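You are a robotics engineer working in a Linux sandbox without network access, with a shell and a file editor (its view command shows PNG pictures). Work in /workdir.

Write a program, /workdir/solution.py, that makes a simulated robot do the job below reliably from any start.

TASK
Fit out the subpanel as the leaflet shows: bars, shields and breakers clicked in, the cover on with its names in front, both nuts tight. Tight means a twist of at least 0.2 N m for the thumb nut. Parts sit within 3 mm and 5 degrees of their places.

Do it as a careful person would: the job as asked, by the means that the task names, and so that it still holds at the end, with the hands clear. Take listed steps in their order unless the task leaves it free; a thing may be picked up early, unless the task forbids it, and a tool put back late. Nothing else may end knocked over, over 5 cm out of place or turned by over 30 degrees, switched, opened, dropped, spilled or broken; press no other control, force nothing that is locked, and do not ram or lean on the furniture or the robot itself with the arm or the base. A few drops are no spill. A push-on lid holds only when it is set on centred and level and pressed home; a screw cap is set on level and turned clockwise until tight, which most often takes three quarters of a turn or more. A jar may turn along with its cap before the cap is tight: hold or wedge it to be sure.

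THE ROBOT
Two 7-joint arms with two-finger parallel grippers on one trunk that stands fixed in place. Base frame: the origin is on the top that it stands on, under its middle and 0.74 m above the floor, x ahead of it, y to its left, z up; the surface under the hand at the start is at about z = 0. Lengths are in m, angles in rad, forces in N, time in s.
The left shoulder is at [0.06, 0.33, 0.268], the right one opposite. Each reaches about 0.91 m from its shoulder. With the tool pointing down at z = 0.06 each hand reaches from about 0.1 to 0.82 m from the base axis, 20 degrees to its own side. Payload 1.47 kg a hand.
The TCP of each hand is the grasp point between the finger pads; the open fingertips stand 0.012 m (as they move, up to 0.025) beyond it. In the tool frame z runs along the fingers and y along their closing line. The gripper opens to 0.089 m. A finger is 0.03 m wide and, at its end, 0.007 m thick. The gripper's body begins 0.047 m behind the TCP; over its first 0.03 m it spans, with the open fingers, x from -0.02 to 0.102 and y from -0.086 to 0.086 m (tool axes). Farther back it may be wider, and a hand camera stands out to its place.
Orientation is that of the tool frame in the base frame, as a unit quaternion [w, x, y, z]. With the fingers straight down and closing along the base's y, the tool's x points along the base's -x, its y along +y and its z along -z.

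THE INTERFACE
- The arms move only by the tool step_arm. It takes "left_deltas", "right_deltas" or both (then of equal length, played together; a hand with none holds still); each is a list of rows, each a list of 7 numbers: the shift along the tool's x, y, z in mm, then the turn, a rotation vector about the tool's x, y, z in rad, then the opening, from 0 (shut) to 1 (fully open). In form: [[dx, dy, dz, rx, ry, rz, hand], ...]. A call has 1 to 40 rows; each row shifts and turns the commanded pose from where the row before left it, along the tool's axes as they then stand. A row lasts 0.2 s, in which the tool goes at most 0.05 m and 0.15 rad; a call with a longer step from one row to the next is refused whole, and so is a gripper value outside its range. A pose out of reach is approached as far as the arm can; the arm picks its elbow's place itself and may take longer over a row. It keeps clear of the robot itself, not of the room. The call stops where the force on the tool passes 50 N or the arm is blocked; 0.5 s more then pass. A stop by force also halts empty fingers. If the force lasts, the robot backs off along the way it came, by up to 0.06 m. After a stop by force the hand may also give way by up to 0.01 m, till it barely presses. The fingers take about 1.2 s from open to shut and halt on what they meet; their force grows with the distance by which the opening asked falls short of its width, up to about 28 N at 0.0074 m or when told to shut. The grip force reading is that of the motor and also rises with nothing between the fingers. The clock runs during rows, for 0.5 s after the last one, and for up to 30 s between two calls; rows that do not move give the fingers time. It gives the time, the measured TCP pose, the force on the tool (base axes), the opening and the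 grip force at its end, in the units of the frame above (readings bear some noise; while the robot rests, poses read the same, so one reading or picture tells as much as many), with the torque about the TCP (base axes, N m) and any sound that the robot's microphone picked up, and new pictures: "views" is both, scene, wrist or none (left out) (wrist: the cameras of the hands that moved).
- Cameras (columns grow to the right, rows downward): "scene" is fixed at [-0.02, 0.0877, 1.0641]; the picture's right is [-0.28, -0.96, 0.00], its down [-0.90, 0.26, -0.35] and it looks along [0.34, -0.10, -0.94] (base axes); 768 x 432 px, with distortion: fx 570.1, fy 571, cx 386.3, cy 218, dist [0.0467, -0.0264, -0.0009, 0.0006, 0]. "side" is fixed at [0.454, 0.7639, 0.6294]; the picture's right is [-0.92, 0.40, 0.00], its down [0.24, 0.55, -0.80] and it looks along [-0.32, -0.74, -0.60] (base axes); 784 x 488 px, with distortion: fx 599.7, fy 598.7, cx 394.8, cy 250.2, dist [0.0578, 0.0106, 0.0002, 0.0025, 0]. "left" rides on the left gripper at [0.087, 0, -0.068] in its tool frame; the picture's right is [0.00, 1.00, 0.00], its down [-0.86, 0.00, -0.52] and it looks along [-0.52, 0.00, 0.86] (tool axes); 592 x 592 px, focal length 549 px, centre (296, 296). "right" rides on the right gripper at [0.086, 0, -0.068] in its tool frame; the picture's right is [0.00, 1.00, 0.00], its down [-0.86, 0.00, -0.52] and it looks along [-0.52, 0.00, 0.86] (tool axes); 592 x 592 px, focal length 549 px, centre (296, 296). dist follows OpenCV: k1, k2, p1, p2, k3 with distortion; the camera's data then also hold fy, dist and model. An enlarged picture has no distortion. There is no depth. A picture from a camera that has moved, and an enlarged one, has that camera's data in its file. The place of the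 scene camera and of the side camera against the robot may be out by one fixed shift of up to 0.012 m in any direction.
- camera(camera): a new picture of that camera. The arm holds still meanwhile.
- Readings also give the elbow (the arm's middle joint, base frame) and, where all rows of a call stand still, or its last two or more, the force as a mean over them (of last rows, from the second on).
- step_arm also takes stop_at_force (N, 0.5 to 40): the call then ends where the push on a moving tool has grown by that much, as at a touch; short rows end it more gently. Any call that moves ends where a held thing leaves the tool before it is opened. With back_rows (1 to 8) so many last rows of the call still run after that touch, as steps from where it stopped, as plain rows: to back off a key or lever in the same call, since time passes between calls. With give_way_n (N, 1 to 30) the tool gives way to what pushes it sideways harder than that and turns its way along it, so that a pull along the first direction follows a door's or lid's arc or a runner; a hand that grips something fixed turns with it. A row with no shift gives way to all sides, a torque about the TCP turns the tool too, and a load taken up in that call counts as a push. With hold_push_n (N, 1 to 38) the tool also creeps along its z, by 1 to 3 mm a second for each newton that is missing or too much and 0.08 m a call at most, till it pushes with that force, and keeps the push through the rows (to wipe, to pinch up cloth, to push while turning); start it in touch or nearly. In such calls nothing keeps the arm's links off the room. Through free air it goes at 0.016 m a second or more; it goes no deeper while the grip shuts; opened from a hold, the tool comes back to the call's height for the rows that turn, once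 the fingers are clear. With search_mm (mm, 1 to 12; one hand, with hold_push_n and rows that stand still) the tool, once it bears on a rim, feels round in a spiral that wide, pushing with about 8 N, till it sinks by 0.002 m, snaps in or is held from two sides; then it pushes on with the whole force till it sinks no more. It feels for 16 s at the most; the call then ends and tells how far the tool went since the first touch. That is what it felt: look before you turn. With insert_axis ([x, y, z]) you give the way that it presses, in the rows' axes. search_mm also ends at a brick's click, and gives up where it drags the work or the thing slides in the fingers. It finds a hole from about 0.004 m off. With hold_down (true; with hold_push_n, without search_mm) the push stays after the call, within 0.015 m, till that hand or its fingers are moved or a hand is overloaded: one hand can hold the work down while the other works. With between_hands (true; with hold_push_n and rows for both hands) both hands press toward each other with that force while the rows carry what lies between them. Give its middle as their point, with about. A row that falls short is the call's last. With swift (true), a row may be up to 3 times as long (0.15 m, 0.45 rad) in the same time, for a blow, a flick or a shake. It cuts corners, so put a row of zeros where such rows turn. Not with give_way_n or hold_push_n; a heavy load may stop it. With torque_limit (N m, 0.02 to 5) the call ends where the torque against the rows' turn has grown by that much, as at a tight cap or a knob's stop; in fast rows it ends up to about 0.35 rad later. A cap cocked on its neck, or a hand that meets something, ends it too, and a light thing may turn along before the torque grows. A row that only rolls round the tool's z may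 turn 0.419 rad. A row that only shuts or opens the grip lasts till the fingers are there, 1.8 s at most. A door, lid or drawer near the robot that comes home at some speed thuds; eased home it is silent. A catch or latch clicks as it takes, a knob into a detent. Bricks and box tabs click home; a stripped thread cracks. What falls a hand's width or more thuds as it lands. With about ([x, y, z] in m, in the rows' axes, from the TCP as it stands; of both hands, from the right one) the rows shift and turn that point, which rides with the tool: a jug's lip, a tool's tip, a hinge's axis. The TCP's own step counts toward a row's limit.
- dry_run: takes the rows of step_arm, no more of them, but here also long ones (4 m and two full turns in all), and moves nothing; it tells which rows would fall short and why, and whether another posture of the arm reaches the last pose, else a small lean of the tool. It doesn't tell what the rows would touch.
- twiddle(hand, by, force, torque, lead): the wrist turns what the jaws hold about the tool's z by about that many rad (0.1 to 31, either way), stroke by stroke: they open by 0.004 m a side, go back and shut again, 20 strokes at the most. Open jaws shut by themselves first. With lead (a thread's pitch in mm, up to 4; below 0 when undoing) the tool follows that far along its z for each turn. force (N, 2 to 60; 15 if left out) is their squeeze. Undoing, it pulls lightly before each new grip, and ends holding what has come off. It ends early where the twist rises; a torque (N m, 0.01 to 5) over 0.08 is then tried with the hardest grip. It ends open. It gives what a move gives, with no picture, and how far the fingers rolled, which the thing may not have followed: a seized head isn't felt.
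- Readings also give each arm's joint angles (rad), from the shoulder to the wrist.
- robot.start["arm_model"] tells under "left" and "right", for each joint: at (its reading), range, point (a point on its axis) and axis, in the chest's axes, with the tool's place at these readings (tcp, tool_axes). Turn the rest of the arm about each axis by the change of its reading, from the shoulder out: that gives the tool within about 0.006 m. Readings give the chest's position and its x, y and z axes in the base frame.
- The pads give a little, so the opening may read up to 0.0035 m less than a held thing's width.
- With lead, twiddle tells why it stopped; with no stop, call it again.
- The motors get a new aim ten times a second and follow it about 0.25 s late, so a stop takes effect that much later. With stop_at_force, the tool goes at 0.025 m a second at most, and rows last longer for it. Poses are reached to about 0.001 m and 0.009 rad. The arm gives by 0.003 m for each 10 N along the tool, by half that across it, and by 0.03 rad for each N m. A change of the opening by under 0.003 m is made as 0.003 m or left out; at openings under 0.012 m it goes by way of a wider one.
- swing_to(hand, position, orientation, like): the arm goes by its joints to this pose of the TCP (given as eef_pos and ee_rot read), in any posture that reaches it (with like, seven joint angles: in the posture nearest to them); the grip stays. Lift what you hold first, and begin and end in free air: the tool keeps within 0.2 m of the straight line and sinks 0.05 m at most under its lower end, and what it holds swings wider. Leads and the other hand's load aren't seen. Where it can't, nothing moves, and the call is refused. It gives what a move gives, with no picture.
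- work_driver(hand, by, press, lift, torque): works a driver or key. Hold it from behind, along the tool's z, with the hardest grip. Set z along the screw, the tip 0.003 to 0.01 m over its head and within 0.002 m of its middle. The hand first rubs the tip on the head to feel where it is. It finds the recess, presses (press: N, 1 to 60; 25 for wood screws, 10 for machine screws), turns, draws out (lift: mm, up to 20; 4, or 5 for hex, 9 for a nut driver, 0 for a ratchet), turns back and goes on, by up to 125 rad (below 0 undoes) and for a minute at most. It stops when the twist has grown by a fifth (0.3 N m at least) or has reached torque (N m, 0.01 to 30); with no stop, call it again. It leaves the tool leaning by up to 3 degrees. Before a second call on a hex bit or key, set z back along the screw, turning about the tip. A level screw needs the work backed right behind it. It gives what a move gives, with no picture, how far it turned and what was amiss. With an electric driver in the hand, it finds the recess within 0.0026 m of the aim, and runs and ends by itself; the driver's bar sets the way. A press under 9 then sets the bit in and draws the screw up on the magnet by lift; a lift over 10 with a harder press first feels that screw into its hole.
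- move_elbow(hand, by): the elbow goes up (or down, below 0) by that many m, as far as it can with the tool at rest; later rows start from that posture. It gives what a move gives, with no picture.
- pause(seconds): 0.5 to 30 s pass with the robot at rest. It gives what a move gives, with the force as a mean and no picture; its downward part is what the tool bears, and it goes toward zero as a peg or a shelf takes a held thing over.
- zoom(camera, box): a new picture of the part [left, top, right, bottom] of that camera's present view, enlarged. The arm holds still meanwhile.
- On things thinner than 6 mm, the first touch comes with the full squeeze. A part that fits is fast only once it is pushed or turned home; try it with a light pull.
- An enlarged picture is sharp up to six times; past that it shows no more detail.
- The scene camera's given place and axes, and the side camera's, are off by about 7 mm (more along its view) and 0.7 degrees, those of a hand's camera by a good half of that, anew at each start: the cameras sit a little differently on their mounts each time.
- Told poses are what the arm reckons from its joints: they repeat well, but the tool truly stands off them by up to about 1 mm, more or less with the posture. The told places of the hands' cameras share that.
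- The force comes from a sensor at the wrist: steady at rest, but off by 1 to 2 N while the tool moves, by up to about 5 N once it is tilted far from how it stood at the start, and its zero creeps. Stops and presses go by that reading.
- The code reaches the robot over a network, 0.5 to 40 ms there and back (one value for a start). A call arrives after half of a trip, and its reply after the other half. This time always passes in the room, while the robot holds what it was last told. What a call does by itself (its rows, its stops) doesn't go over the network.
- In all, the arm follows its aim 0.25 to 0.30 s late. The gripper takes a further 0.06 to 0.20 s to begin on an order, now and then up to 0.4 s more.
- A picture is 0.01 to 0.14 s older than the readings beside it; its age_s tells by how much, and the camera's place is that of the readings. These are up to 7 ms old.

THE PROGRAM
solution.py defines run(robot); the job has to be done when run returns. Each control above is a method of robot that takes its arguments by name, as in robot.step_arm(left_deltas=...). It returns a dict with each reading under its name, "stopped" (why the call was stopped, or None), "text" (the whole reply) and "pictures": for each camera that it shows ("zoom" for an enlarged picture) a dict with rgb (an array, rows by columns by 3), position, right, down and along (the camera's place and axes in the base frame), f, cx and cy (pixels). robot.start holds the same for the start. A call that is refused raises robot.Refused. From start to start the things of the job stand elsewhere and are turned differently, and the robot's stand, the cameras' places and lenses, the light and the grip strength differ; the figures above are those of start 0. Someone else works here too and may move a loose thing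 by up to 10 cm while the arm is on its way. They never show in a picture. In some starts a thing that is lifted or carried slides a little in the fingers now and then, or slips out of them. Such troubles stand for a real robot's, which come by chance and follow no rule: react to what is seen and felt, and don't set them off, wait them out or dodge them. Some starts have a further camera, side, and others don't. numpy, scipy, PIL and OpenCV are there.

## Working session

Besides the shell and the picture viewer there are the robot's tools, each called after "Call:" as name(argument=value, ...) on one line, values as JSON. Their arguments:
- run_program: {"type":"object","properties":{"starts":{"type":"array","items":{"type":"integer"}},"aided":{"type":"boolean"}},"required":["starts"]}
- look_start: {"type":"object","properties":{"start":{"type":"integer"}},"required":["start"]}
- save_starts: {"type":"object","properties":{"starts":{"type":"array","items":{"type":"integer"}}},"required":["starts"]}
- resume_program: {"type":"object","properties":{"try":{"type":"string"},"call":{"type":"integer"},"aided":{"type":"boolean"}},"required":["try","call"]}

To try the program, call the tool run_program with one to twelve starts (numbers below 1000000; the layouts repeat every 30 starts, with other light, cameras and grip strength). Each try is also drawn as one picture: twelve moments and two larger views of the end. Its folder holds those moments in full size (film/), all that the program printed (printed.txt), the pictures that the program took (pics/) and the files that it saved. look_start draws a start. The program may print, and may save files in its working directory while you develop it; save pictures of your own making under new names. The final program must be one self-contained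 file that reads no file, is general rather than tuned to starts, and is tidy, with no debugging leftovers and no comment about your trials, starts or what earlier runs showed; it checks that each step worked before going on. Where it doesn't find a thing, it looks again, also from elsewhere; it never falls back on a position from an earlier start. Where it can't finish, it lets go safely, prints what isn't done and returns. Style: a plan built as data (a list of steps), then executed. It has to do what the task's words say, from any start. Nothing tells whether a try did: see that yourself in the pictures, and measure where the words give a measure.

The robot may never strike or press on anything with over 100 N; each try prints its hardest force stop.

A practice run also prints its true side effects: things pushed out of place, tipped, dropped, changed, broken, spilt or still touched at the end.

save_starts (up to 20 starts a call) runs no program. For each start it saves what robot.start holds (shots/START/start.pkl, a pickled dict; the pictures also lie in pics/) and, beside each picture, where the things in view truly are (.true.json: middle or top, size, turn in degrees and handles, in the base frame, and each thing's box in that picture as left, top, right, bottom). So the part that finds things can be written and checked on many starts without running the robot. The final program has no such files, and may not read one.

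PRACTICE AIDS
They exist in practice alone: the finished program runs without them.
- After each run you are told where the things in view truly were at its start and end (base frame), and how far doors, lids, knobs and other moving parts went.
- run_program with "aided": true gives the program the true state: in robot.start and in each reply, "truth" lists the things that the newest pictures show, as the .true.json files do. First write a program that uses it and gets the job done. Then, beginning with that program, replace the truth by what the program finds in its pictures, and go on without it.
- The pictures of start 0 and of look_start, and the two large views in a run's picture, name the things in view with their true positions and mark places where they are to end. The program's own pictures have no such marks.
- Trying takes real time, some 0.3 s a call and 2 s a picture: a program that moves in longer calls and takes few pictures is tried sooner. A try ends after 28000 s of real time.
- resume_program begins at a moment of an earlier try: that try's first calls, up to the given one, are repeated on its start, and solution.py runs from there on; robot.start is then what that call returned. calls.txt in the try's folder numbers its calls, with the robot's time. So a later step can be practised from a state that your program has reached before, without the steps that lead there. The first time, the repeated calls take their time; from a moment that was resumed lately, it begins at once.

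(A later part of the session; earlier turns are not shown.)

View /workdir/view/a.jpg

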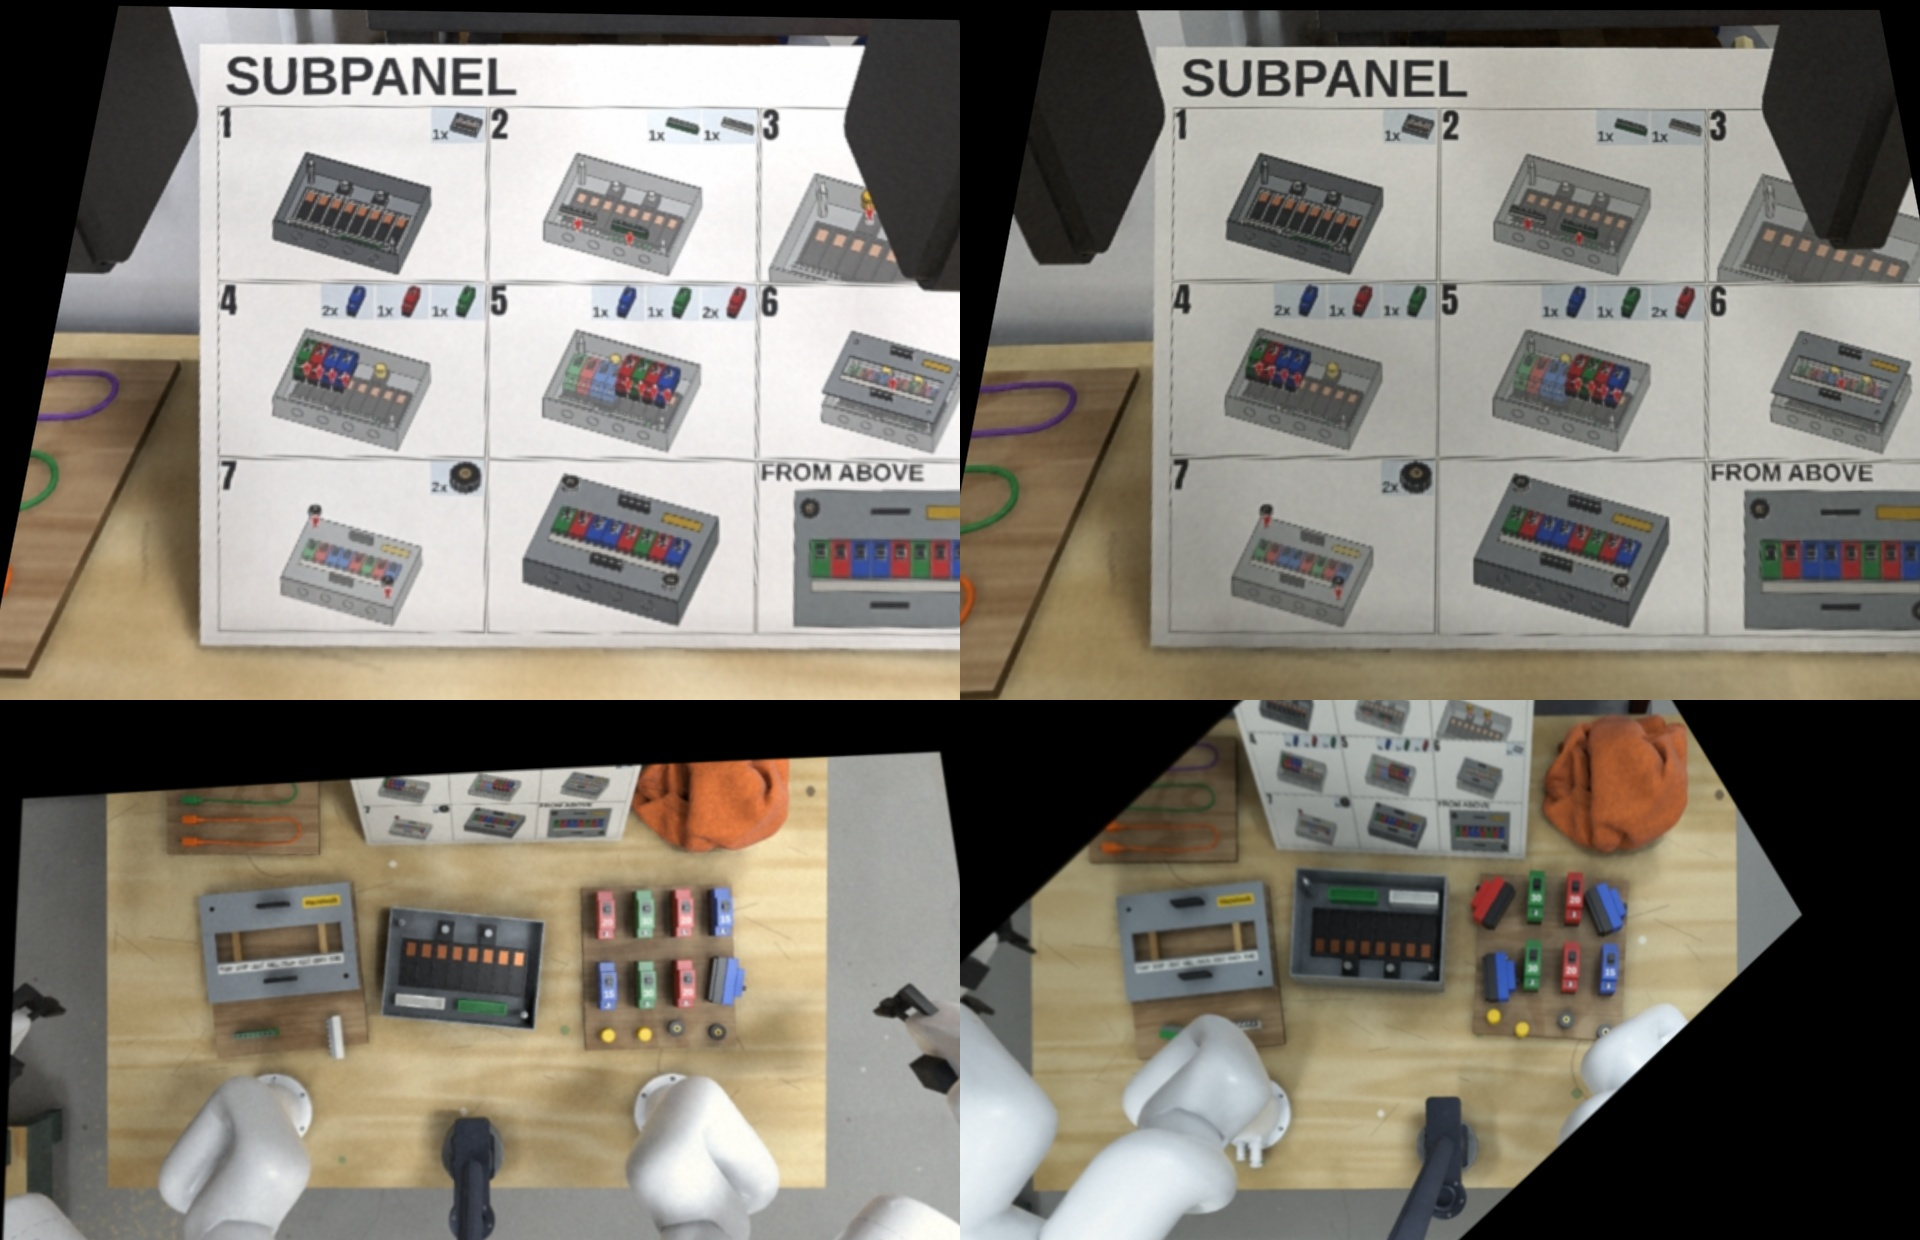

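```bash
cd /workdir; ls; ls src dev runs; wc -l src/*.py dev/*.py; cat src/a_geometry.py src/b_shapes.py
```

```text
dev
pics
runs
shots
solution.py
src
start0
view
dev:
ba.py
ba004.pkl
build.sh
debug.py
dims.py
dims2.py
geo.py
kin.py
lib0.py
montage.py
ortho.py
q.py
sol.py
sweep.py
t1.py
t2.py
t3.py
t4.py
t_collect.py
vt.py

runs:
003_start0
004_start0
005_start0
006_start1
006_start2

src:
a_geometry.py
b_shapes.py
c_vision.py
c_vision2.py
d_motion.py
   83 src/a_geometry.py
  173 src/b_shapes.py
  231 src/c_vision.py
   89 src/c_vision2.py
  165 src/d_motion.py
   53 dev/ba.py
   29 dev/debug.py
   30 dev/dims.py
   25 dev/dims2.py
   26 dev/geo.py
   27 dev/kin.py
   39 dev/lib0.py
   17 dev/montage.py
   28 dev/ortho.py
    9 dev/q.py
  741 dev/sol.py
   32 dev/sweep.py
    9 dev/t1.py
   26 dev/t2.py
   12 dev/t3.py
   24 dev/t4.py
   34 dev/t_collect.py
   22 dev/vt.py
 1924 total
"""Fits out the subpanel: bars, shields, breakers, cover and thumb nuts.

Every thing has a solid model that is matched to the pictures of the hand cameras. Lengths
are in mm and angles in rad; a pose is a 4 x 4 matrix, in the base frame unless said otherwise.
"""
import functools
import itertools
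from collections import namedtuple

import cv2
import numpy as np
from scipy.ndimage import gaussian_filter1d, maximum_filter1d
from scipy.spatial.transform import Rotation


class Trouble(Exception):
    """A step did not work out."""


# ---------------------------------------------------------------- geometry

X, Y, Z = np.eye(3)
DEG = np.pi / 180
DOWN = np.diag([-1.0, 1.0, -1.0, 1.0])
norm = np.linalg.norm
inverse = np.linalg.inv


def shift(x=0.0, y=0.0, z=0.0):
    pose = np.eye(4)
    pose[:3, 3] = x, y, z
    return pose


def turn(vector):
    pose = np.eye(4)
    pose[:3, :3] = cv2.Rodrigues(np.array(vector, float))[0]
    return pose


def turn_of(pose):
    return Rotation.from_matrix(pose[..., :3, :3]).as_rotvec()


def apply(pose, points):
    return np.asarray(points, float) @ pose[:3, :3].T + pose[:3, 3]


def nudged(pose, step):
    """The pose shifted by step[:3] and turned about its own origin by step[3:]."""
    origin = pose[:3, 3]
    return shift(*(origin + step[:3])) @ turn(step[3:6]) @ shift(*-origin) @ pose


def step_between(start, goal):
    """The step with which nudged takes start to goal."""
    return np.r_[goal[:3, 3] - start[:3, 3], turn_of(goal @ inverse(start))]


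def unit(vectors):
    return vectors / (norm(vectors, axis=-1, keepdims=True) + 1e-12)


def swing(start, goal):
    """The shortest turn, as a vector, that takes one direction to another."""
    axis = np.cross(start, goal)
    return unit(axis) * np.arctan2(norm(axis), start @ goal)


def wrap(angle):
    return (angle + np.pi) % (2 * np.pi) - np.pi


def ramp(value, zero, one):
    return np.clip((value - zero) / (one - zero), 0, 1)


def spread(low, high, spacing):
    """The middles of equal cells between low and high."""
    count = max(1, int(round((high - low) / spacing)))
    return low + (np.arange(count) + 0.5) * (high - low) / count


# ---------------------------------------------------------------- solid models

class Prism:
    """A convex outline in x and y, drawn out from low to high in z."""

    def __init__(self, outline, low, high, colour, smooth=False):
        self.outline = np.array(outline, float)
        self.low, self.high, self.colour, self.smooth = low, high, colour, smooth
        self.sides = np.roll(self.outline, -1, axis=0) - self.outline
        outward = unit(np.c_[self.sides[:, 1], -self.sides[:, 0], np.zeros(len(self.sides))])
        self.normals = np.vstack([outward, Z, -Z])
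        self.offsets = np.r_[(outward[:, :2] * self.outline).sum(1), high, -low]

    def distance(self, points):
        return (points @ self.normals.T - self.offsets).max(-1)

    def entry(self, origin, rays, grow=0.0):
        """How far along each ray the prism begins; infinite where the ray misses it."""
        rate = self.normals @ rays.T + 1e-12
        reach = (self.offsets + grow - self.normals @ origin)[:, None] / rate
        near = np.where(rate < 0, reach, 0).max(0)
        far = np.where(rate > 0, reach, np.inf).min(0)
        return np.where((0 < near) & (near < far), near, np.inf)

    def edges(self, spacing):
        """Rows of: point, direction, the normals of both faces, and 1 on a smooth flank."""
        thin = self.high - self.low < 1
        levels = [(self.high, Z)] if thin else [(self.high, Z), (self.low, -Z)]
        flanks = self.normals[:-2]
        for i, (corner, side) in enumerate(zip(self.outline, self.sides)):
            for share, (z, cap) in itertools.product(spread(0, 1, spacing / norm(side)), levels):
                yield np.r_[corner + share * side, z, unit(side), 0, flanks[i], cap, 0]
            for z in [] if thin else spread(self.low, self.high, spacing):
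                yield np.r_[corner, z, Z, flanks[i], flanks[i - 1], self.smooth]

    def skin(self, spacing):
        """Points all over the surface."""
        rim = np.vstack([corner + np.outer(np.arange(0, 1, spacing / norm(side)), side)
                         for corner, side in zip(self.outline, self.sides)])
        (x0, y0), (x1, y1) = self.outline.min(0), self.outline.max(0)
        caps = np.array(list(itertools.product(spread(x0, x1, spacing), spread(y0, y1, spacing),
                                               (self.low, self.high))))
        levels = np.linspace(self.low, self.high, int((self.high - self.low) / spacing) + 2)
        return np.vstack([caps[self.distance(caps) < 1e-6]]
                         + [np.c_[rim, np.full(len(rim), z)] for z in levels])


def block(length, width, low, high, colour, x=0.0, y=0.0):
    corners = np.array([(-1, -1), (1, -1), (1, 1), (-1, 1)]) * (length / 2, width / 2)
    return Prism(corners + (x, y), low, high, colour)


def disc(diameter, low, high, colour, x=0.0, y=0.0, corners=24):
    angles = np.arange(corners) * 2 * np.pi / corners
    outline = np.c_[np.cos(angles), np.sin(angles)] * diameter / 2 / np.cos(np.pi / corners)
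    return Prism(outline + (x, y), low, high, colour, smooth=True)


def frame(outer, inner, low, high, colour, x=0.0, y=0.0):
    """Four walls round a rectangular opening."""
    end, side = (outer[0] - inner[0]) / 2, (outer[1] - inner[1]) / 2
    return [wall for sign in (-1, 1) for wall in (
        block(outer[0], side, low, high, colour, x, y + sign * (inner[1] + side) / 2),
        block(end, inner[1], low, high, colour, x + sign * (inner[0] + end) / 2, y))]


class Shape:
    """A rigid thing made of prisms."""

    def __init__(self, prisms, spacing=2.0):
        self.prisms, self.spacing = prisms, spacing
        self.colours = np.array([prism.colour for prism in prisms] + [""])
        self.skin = np.vstack([prism.skin(2 * spacing) for prism in prisms
                               if prism.high - prism.low >= 1])
        self.middle = (self.skin.min(0) + self.skin.max(0)) / 2
        self.radius = norm(self.skin - self.middle, axis=1).max()

    def edges(self):
        return np.vstack([self._open_edges(prism) for prism in self.prisms])

    def _colour_at(self, points):
        index = np.full(len(points), -1)
        for i, prism in enumerate(self.prisms):
            index[prism.distance(points) < 0] = i
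        return self.colours[index]

    def _open_edges(self, prism):
        """The prism's edges but for those that are buried or flush with a like colour."""
        edges = np.array(list(prism.edges(self.spacing)))
        points, first, second = edges[:, :3], 0.2 * edges[:, 6:9], 0.2 * edges[:, 9:12]
        over, past_first, past_second = (self._colour_at(points + offset) for offset in
                                         (first + second, first - second, second - first))
        buried = (past_first != "") & (past_second != "")
        flush = (over == "") & ((past_first == prism.colour) | (past_second == prism.colour))
        bevelled = (past_first == "") & (past_second == "") & (prism.high - prism.low >= 1)
        edges[bevelled, :3] -= 0.7 * (first + second)[bevelled]
        return edges[~buried & ~flush]

    def cast(self, pose, origin, rays, grow=0.0):
        """For each ray, how far along it the shape is met, and which prism (-1 for none)."""
        origin, rays = apply(inverse(pose), origin), rays @ pose[:3, :3]
        entries = np.array([prism.entry(origin, rays, grow) for prism in self.prisms])
        reach = entries.min(0)
        return reach, np.where(np.isfinite(reach), entries.argmin(0), -1)


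SLOTS = [(i - 3.5) * 25.4 for i in range(8)]
SOCKETS = {"white": (-66.0, -61.2), "green": (36.0, -61.2)}
LUGS = [(-35.0, 60.0), (35.0, 60.0)]
STUDS = [(-103.0, 64.0), (103.0, -64.0)]
FLOOR, SLOT_FLOOR, SOCKET_FLOOR, LUG_FOOT, RIM, STUD_TOP = 6.0, 14.0, 22.0, 22.0, 56.0, 72.0
PLATE, BOARD = 3.0, 9.0

BOX_SHAPE = Shape(
    [block(245, 175, 0, FLOOR, "grey"), *frame((245, 175), (239, 169), FLOOR, RIM, "grey"),
     block(207.2, 79.2, FLOOR, SLOT_FLOOR, "black"),
     *frame((206, 78.4), (200, 71.4), SLOT_FLOOR, 19, "black")]
    + [block(3.2, 71.4, SLOT_FLOOR, 19, "black", x + 12.7) for x in SLOTS[:-1]]
    + [block(14.1, 21.1, SLOT_FLOOR, SLOT_FLOOR + 0.3, "copper", x, 22.4) for x in SLOTS]
    + [prism for colour, at in SOCKETS.items() for prism in (
        block(80, 19, FLOOR, SOCKET_FLOOR, colour, *at),
        *frame((80, 19), (71, 12), SOCKET_FLOOR, 27, colour, *at))]
    + [prism for x, y in LUGS for prism in (block(25, 33.5, FLOOR, LUG_FOOT, "black", x, 57),
                                            disc(14, LUG_FOOT, 35, "metal", x, y))]
    + [prism for at in STUDS for prism in (disc(10.8, FLOOR, RIM, "metal", *at),
                                           disc(6, RIM, STUD_TOP, "metal", *at))], 3.0)
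COVER_SHAPE = Shape(
    [*frame((245, 175), (205, 48.4), 0, PLATE, "grey"),
     block(203, 14, PLATE, PLATE + 0.1, "white", 0, -35),
     block(60, 16, PLATE, PLATE + 0.1, "yellow", 75, 60)]
    + [block(50, 8, PLATE, 23, "black", 0, y) for y in (-60, 60)]
    + [disc(8.4, PLATE, PLATE + 0.1, "black", *at) for at in STUDS], 3.0)
SHIELD_SHAPE = Shape([disc(22, 0, 17.5, "yellow"), disc(18, 17.5, 20, "yellow")])
NUT_SHAPE = Shape([disc(26.4, 0, 16, "black"), disc(10, 16, 16.05, "brass"),
                   disc(5.6, 16, 16.1, "black")])


def bar_shape(colour):
    heads = "green" if colour == "green" else "metal"
    return Shape([block(70, 11, 0, 12, colour), block(66, 8, 12, 21, "metal")]
                 + [disc(6, 21, 23, heads, (i - 3.5) * 8.1, corners=12) for i in range(8)])


def breaker_shape(colour):
    return Shape([block(70, 21, 0, 6, "black"), block(76, 25, 6, 21.6, "black"),
                  block(76, 25, 21.6, 40, colour), block(46, 24, 40, 52, colour),
                  block(20, 13, 52, 52.1, "black", 8.7), block(7.6, 11, 52, 60, "black", 7.7),
                  disc(8, 40, 40.9, "metal", -30)])


def tip_reach(opening):
    """How far the fingertips stand beyond the TCP; they swing on links 55 mm long."""
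    return np.sqrt(55.0 ** 2 - (opening / 2 - 9) ** 2) - 30.0


@functools.lru_cache(maxsize=None)
def hand_shape(opening):
    """The gripper with its camera, in the tool frame; the two pads come first."""
    half, tip = opening / 2, tip_reach(opening)
    knuckle = 56 + 0.62 * half
    finger = [(32, half, half + 7.5, tip - 40, tip), (16, half, half + 13, tip - 40, tip - 9),
              (30, half + 3, half + 17, tip - 52, tip - 38),
              (24, half + 3, half + 27, tip - 62, tip - 46),
              (24, half + 3, half + 35, tip - 72, tip - 54), (13, 40, knuckle, -90, tip - 64)]
    return Shape([block(width, outer - inner, low, high, "black", 0, sign * (inner + outer) / 2)
                  for width, inner, outer, low, high in finger for sign in (-1, 1)]
                 + [block(56, 98, -90, -47, "white"), block(72, 96, -150, -90, "white"),
                    block(76, 76, -250, -150, "white"), block(26, 34, -120, -82, "black", -42),
                    block(50, 12, -122, -86, "black", 55), block(36, 28, -97, -64, "black", 88)],
                 4.0)
```

```bash
cd /workdir; cat src/c_vision.py src/c_vision2.py
```

```text
# ---------------------------------------------------------------- vision

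class View:
    """A picture with its camera; screens are the (shape, pose) pairs that block the sight."""

    def __init__(self, picture, mount=np.eye(4), screens=()):
        self.focal = np.array([picture["f"], picture.get("fy", picture["f"])])
        self.centre = np.array([picture["cx"], picture["cy"]]) - 0.5
        rgb = np.asarray(picture["rgb"], np.float32)
        if picture.get("dist") is not None:
            matrix = np.vstack([np.c_[np.diag(self.focal), self.centre], Z])
            rgb = cv2.undistort(rgb, matrix, np.asarray(picture["dist"], float))
        self.rgb = cv2.GaussianBlur(rgb, (0, 0), 0.7)
        self.size = np.array(rgb.shape[1::-1])
        self.told = shift(*np.array(picture["position"]) * 1000)
        axes = np.stack([picture["right"], picture["down"], picture["along"]], 1)
        self.told[:3, :3] = Rotation.from_matrix(axes).as_matrix()
        self.pose, self.screens = self.told @ mount, list(screens)

    @property
    def eye(self):
        return self.pose[:3, 3]

    def project(self, points):
        local = (points - self.eye) @ self.pose[:3, :3]
        return local[..., :2] / np.maximum(local[..., 2:], 1) * self.focal + self.centre

    def rays(self, pixels):
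        flat = (np.atleast_2d(pixels) - self.centre) / self.focal
        return np.c_[flat, np.ones(len(flat))] @ self.pose[:3, :3].T

    def at_height(self, pixels, height):
        rays = self.rays(pixels)
        return self.eye + rays * (height - self.eye[2]) / np.minimum(rays[:, 2:], -0.05)

    def scale(self, points):
        """Pixels to the mm at these points."""
        return self.focal[0] / np.maximum((points - self.eye) @ self.pose[:3, 2], 30)

    def frames(self, pixels, border=3):
        return ((pixels > border) & (pixels < self.size - 1 - border)).all(-1)

    def sees(self, points, screens=()):
        seen = self.frames(self.project(points))
        rays = points - self.eye
        for shape, pose in [*self.screens, *screens]:
            aside = norm(np.cross(unit(rays), apply(pose, shape.middle) - self.eye), axis=1)
            near = seen & (aside < shape.radius + 2)
            if near.any():
                seen[near] = shape.cast(pose, self.eye, rays[near], 1.0)[0] > 1
        return seen

    def likeness(self):
        """For each look that a surface may have, how well each pixel fits it, from 0 to 1."""
        hue, depth, value = cv2.split(cv2.cvtColor(self.rgb / 255, cv2.COLOR_RGB2HSV))
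        depth = depth * ramp(value, 0.03, 0.15)

        def tint(middle, width, pale, full):
            off = np.abs((hue - middle + 180) % 360 - 180)
            return ramp(off, width + 6, width) * ramp(depth, pale, full)

        looks = {"red": tint(352, 14, 0.1, 0.2), "green": tint(135, 35, 0.1, 0.22),
                 "blue": tint(225, 15, 0.24, 0.34), "yellow": tint(49, 8, 0.5, 0.64),
                 "brass": tint(43, 7, 0.25, 0.4) * ramp(value, 0.15, 0.3)}
        wood = tint(32, 22, 0.08, 0.22)
        grey = (1 - wood) * ramp(depth, 0.45, 0.3) * (1 - looks["red"]) * (1 - looks["green"])
        light = value / cv2.blur(value, (81, 81)).clip(0.05)
        pale = value * (1 - depth)
        looks.update(grey=grey, foreign=1 - wood, bright=ramp(light, 0.9, 1.3),
                     white=ramp(pale / cv2.blur(pale, (81, 81)).clip(0.05), 1.0, 1.8),
                     dark=np.maximum(grey * ramp(light, 1.4, 0.8), ramp(light, 0.6, 0.35)))
        return {name: look.astype(np.float32) for name, look in looks.items()}


Cue = namedtuple("Cue", "look colours weight")


def stencils(view, shape, pose, cues, cell):
    """For each cue, a filter that answers to its look on the shape but not round it."""
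    middle = apply(pose, shape.middle)
    half = int(1.15 * shape.radius * view.scale(middle) / cell) + 4
    steps = np.arange(-half, half + 1) * cell
    pixels = view.project(middle) + np.stack(np.meshgrid(steps, steps), -1).reshape(-1, 2)
    met = shape.cast(pose, view.eye, view.rays(pixels))[1].reshape(len(steps), -1)
    for cue in cues:
        inside = np.isin(shape.colours, cue.colours)[met].astype(np.float32)
        ring = cv2.dilate(inside, np.ones((5, 5), np.uint8)) - inside
        yield cue.weight * (inside / max(inside.sum(), 1) - ring / max(ring.sum(), 1))


def colour_scores(view, shape, poses, cues, span):
    """Slides each pose over the table by up to span; gives its best score and place there."""
    middle = apply(poses[0], shape.middle)
    cell = np.clip(shape.radius / 18, 1.5, 5) * view.scale(middle)
    slide = int(span * view.scale(middle) / cell)
    half = slide + int(1.3 * shape.radius * view.scale(middle) / cell) + 6
    corner = view.project(middle) - half * cell
    grid = np.c_[np.eye(2) * cell / 2, corner - cell / 4]
    crops = [cv2.resize(cv2.warpAffine(view.likeness[cue.look], grid, (4 * half + 2,) * 2,
                                       flags=cv2.WARP_INVERSE_MAP | cv2.INTER_LINEAR),
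                        None, fx=0.5, fy=0.5, interpolation=cv2.INTER_AREA) for cue in cues]
    window = slice(half - slide, half + slide + 1)
    for pose in poses:
        answer = sum(cv2.filter2D(crop, -1, stencil)[window, window] for crop, stencil
                     in zip(crops, stencils(view, shape, pose, cues, cell)))
        _, score, _, best = cv2.minMaxLoc(answer)
        before = apply(pose, shape.middle)
        after = view.at_height(corner + (np.array(best) + half - slide) * cell, before[2])[0]
        yield score, shift(*(after - before)) @ pose


class Probe:
    """The contrast in a picture across the visible edges of a shape."""

    def __init__(self, view, shape, pose, reach, screens=()):
        edges = shape.edges
        sight = apply(inverse(pose), view.eye) - edges[:, :3]
        first, second = ((sight * edges[:, i:i + 3]).sum(1) > 0 for i in (6, 9))
        edges = edges[np.where(edges[:, 12] > 0, first ^ second, first | second)]
        edges = edges[view.sees(apply(pose, edges[:, :3]), screens)]
        rays = apply(pose, edges[:, :3]) - view.eye
        self.edges = edges[shape.cast(pose, view.eye, rays, -0.2)[0] > 1]
        self.points, self.reach = apply(pose, self.edges[:, :3]), reach
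        self.pixels = view.project(self.points)
        along = unit(view.project(self.points + self.edges[:, 3:6] @ pose[:3, :3].T) - self.pixels)
        across = np.c_[-along[:, 1], along[:, 0]]
        self.gain = np.stack([((view.project(self.points + 0.1 * axis) - self.pixels)
                               * across).sum(1) * 10 for axis in (X, Y, Z)], 1)
        self.contrast = np.zeros((len(self.points), 2 * reach + 1))
        if len(self.points):
            steps = np.arange(-reach - 0.5, reach + 1)[:, None]
            lines = self.pixels[:, None] + steps * across[:, None]
            colours = sum(cv2.remap(view.rgb, np.float32(lines + aside * along[:, None]), None,
                                    cv2.INTER_LINEAR, borderMode=cv2.BORDER_REPLICATE)
                          for aside in (-1.5, 0, 1.5)) / 3
            self.contrast = norm(np.diff(colours, axis=1), axis=2)

    def jacobian(self, origin):
        """Pixels across each edge for a nudge of the shape about origin."""
        return np.c_[self.gain, np.cross(self.points - origin, self.gain)]

    def peaks(self):
        """Where the contrast peaks along each line, and how clearly (0 for no peak)."""
        before, here, after = self.contrast[:, :-2], self.contrast[:, 1:-1], self.contrast[:, 2:]
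        fine = 0.5 * (after - before) / np.maximum(2 * here - before - after, 1e-3)
        nearby = maximum_filter1d(self.contrast, 7, axis=1)[:, 1:-1]
        peak = (here > before) & (here >= after) & (here > 0.5 * nearby) & (here > 3)
        return np.arange(1 - self.reach, self.reach) + fine * peak, peak * here / (here + 12)

    def match(self, moved, width):
        """How far each edge, moved by so many pixels, is off its peak, and the weight of that."""
        places, clarity = self.peaks
        off = places - moved[:, None]
        weights = clarity * np.exp(-0.5 * (off / width) ** 2)
        best = np.arange(len(off)), weights.argmax(1)
        return off[best], weights[best]


def slack(across, up, tilt, heading):
    """How far a pose may be off: in mm across and up, in degrees of tilt and heading."""
    return np.array([across, across, up, tilt * DEG, tilt * DEG, heading * DEG]) + 1e-6


def rough_step(probes, origin, doubt):
    """The nudge that lays the most edges on contrast, found by narrowing random search."""
    jacobian = np.vstack([probe.jacobian(origin) for probe in probes])
    clarity = np.vstack([probe.peaks[1] for probe in probes])
    thin = len(clarity) // 700 + 1
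    jacobian, clarity = jacobian[::thin], np.pad(clarity[::thin], ((0, 0), (3, 3)))
    draw, lines = np.random.default_rng(0), np.arange(len(clarity))[:, None]
    steps = draw.normal(size=(1500, 6)) * doubt
    for share, blur in ((0.4, 1.6), (0.2, 1.2), (0.1, 0.9), (0.05, 0.7)):
        places = np.rint(jacobian @ steps.T).astype(int) + clarity.shape[1] // 2
        scores = gaussian_filter1d(clarity, blur)[lines, places.clip(0, clarity.shape[1] - 1)]
        best = steps[np.argsort(-scores.sum(0) * (1 - 0.004 * ((steps / doubt) ** 2).sum(1)))[:20]]
        steps = np.vstack([best, best.repeat(30, 0) + draw.normal(size=(600, 6)) * doubt * share])
    return best[0]


Fit = namedtuple("Fit", "pose support count")


def fit(views, shape, pose, doubt, screens=()):
    """Lays the shape's edges on those in the views; support is the share that found one."""
    guess, scale = pose, max(view.scale(apply(pose, shape.middle)) for view in views)
    wide = int(np.clip(2 * scale * (doubt[:3].max() + shape.radius * doubt[3:].max()), 6, 45))
    for reach in (wide, wide // 3 + 5, 5):
        probes = [Probe(view, shape, pose, reach, screens) for view in views]
        jacobians = [probe.jacobian(pose[:3, 3]) for probe in probes]
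        jacobian = np.vstack(jacobians)
        if len(jacobian) < 10:
            return Fit(guess, 0.0, 0)
        drift, step = step_between(guess, pose), np.zeros(6)
        if reach > 5:
            step = rough_step(probes, pose[:3, 3], doubt * (1 if reach == wide else 0.3))
        for width in (1.5, 1.2, 1.0, 0.8, 0.8):
            off, weights = np.hstack([probe.match(part @ step, width)
                                      for probe, part in zip(probes, jacobians)])
            stiffness = 2 / doubt ** 2
            step = step + np.linalg.solve(jacobian.T * weights @ jacobian + np.diag(stiffness),
                                          jacobian.T * weights @ off - stiffness * (drift + step))
        pose = nudged(pose, step)
    return Fit(pose, float(np.minimum(2 * weights, 1).mean()), len(weights))


def calibrate(views, shape, pose):
    """How the camera truly sits on the hand, and the pose of the shape that the views show."""
    mount = np.eye(4)
    doubt = np.r_[slack(50, 0.7, 0.1, 20), 4, 4, 5, np.full(3, 0.6 * DEG)]
    for loose in (slack(5, 4, 0.6, 1.5), slack(1.5, 1.5, 0.3, 0.5)):
        normal, pull = np.diag(1 / doubt ** 2), np.zeros(12)
        pull[2:5] = -np.r_[pose[2, 3], swing(Z, pose[:3, 2])[:2]] / doubt[2:5] ** 2
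        pull[6:] = -step_between(np.eye(4), mount) / doubt[6:] ** 2
        for view in views:
            seen = fit([view], shape, pose, loose)
            probe = Probe(view, shape, seen.pose, 3)
            by_shape = probe.jacobian(pose[:3, 3])
            by_mount = -probe.jacobian(view.eye) @ np.kron(np.eye(2), view.pose[:3, :3])
            jacobian = np.c_[by_shape, by_mount]
            weight = 20 * ramp(seen.support, 0.25, 0.45) / max(len(jacobian), 1)
            normal += weight * jacobian.T @ jacobian
            pull += weight * jacobian.T @ by_shape @ step_between(pose, seen.pose)
        step = np.linalg.solve(normal, pull)
        pose, mount = nudged(pose, step[:6]), nudged(mount, step[6:])
        for view in views:
            view.pose = view.told @ mount
    return mount, pose


# ---------------------------------------------------------------- the kinds of things

Kind = namedtuple("Kind", "name shape cues stances")


def stances(shape, *ways):
    """Poses on a floor at the origin, for each way to lie: (tilt, period of heading, count)."""
    groups = []
    for tilt, period, count in ways:
        points = apply(turn(tilt * DEG), shape.skin)
        x, y, _ = (points.min(0) + points.max(0)) / 2
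        rest = shift(-x, -y, -points[:, 2].min()) @ turn(tilt * DEG)
        groups.append([turn(Z * period * DEG * i / count) @ rest for i in range(count)])
    return groups


def bar_kind(name, colour):
    shape = bar_shape(colour)
    return Kind(name, shape, [Cue(colour, [colour], 0.6), Cue("foreign", [colour, "metal"], 0.4)],
                stances(shape, (0 * X, 180, 24), (90 * X, 360, 48)))


def breaker_kind(name, colour):
    shape = breaker_shape(colour)
    return Kind(name, shape, [Cue(colour, [colour], 0.7), Cue("dark", ["black"], 0.3)],
                stances(shape, (0 * X, 360, 36), (90 * X, 360, 36), (-90 * X, 360, 36),
                        (90 * Y, 360, 24), (-90 * Y, 360, 24)))


BOX = Kind("box", BOX_SHAPE,
           [Cue("foreign", ["grey", "black", "white", "green", "metal"], 0.4),
            Cue("green", ["green"], 0.3), Cue("bright", ["copper", "white"], 0.3)],
           stances(BOX_SHAPE, (0 * X, 360, 72)))
COVER = Kind("cover", COVER_SHAPE,
             [Cue("grey", ["grey", "black", "white"], 0.5), Cue("brass", ["yellow"], 0.3),
              Cue("white", ["white"], 0.2)], stances(COVER_SHAPE, (0 * X, 360, 72)))
SHIELD = Kind("lug shield", SHIELD_SHAPE, [Cue("yellow", ["yellow"], 1.0)],
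              stances(SHIELD_SHAPE, (0 * X, 360, 1), (90 * X, 360, 18), (180 * X, 360, 1)))
NUT = Kind("thumb nut", NUT_SHAPE, [Cue("dark", ["black"], 0.7), Cue("brass", ["brass"], 0.3)],
           stances(NUT_SHAPE, (0 * X, 360, 1), (90 * X, 360, 18), (180 * X, 360, 1)))
NEUTRAL_BAR, GROUND_BAR = bar_kind("neutral bar", "white"), bar_kind("ground bar", "green")
AMP_15, AMP_20, AMP_30 = (breaker_kind(f"{amps} A breaker", colour)
                          for amps, colour in ((15, "blue"), (20, "red"), (30, "green")))

Sighting = namedtuple("Sighting", "kind pose colour support")


def merit(sighting):
    return sighting.colour + sighting.support


def examine(view, kind, pose, doubt, screens=()):
    """Fits a thing's pose to a view and rates the match."""
    found = fit([view], kind.shape, pose, doubt, screens)
    (colour, _), = colour_scores(view, kind.shape, [found.pose], kind.cues, 0)
    return Sighting(kind, found.pose, colour, found.support)


def search(view, kind, spot, span, screens=()):
    """The best match for a thing that lies in any of its ways within span of a spot."""
    trials = []
    for group in kind.stances:
        poses = [shift(*spot) @ pose for pose in group]
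        scored = list(colour_scores(view, kind.shape, poses, kind.cues, span))
        scores = np.array([score for score, _ in scored])
        trials += itertools.compress(scored, scores >= maximum_filter1d(scores, 7, mode="wrap"))
    trials.sort(key=lambda trial: -trial[0])
    least = max(0.2, trials[0][0] - 0.15)
    return max((examine(view, kind, pose, slack(2, 4, 0.3, 3), screens)
                for score, pose in trials[:4] if score > least), key=merit, default=None)


def likely_spots(view, kind, floor, count):
    """The places on a floor where a view shows the most of a thing's main colour."""
    size = kind.shape.radius * view.scale(view.at_height(view.size / 2, floor)[0])
    look = view.likeness[kind.cues[0].look][::4, ::4]
    pixels = np.stack(np.meshgrid(*map(np.arange, look.shape[::-1])), -1).reshape(-1, 2) * 4.0
    points = view.at_height(pixels, floor + kind.shape.middle[2])
    look = look * (view.sees(points) & (norm(points - view.eye, axis=1) < 1500)).reshape(look.shape)
    blobs = (cv2.GaussianBlur(look, (0, 0), size / 10, borderType=cv2.BORDER_CONSTANT)
             - 0.7 * cv2.GaussianBlur(look, (0, 0), size / 4)).ravel()
    for _ in range(count):
        best = blobs.argmax()
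        if blobs[best] < 0.05:
            return
        yield np.r_[points[best, :2], floor]
        blobs[norm(pixels - pixels[best], axis=1) < 0.9 * size] = 0
```

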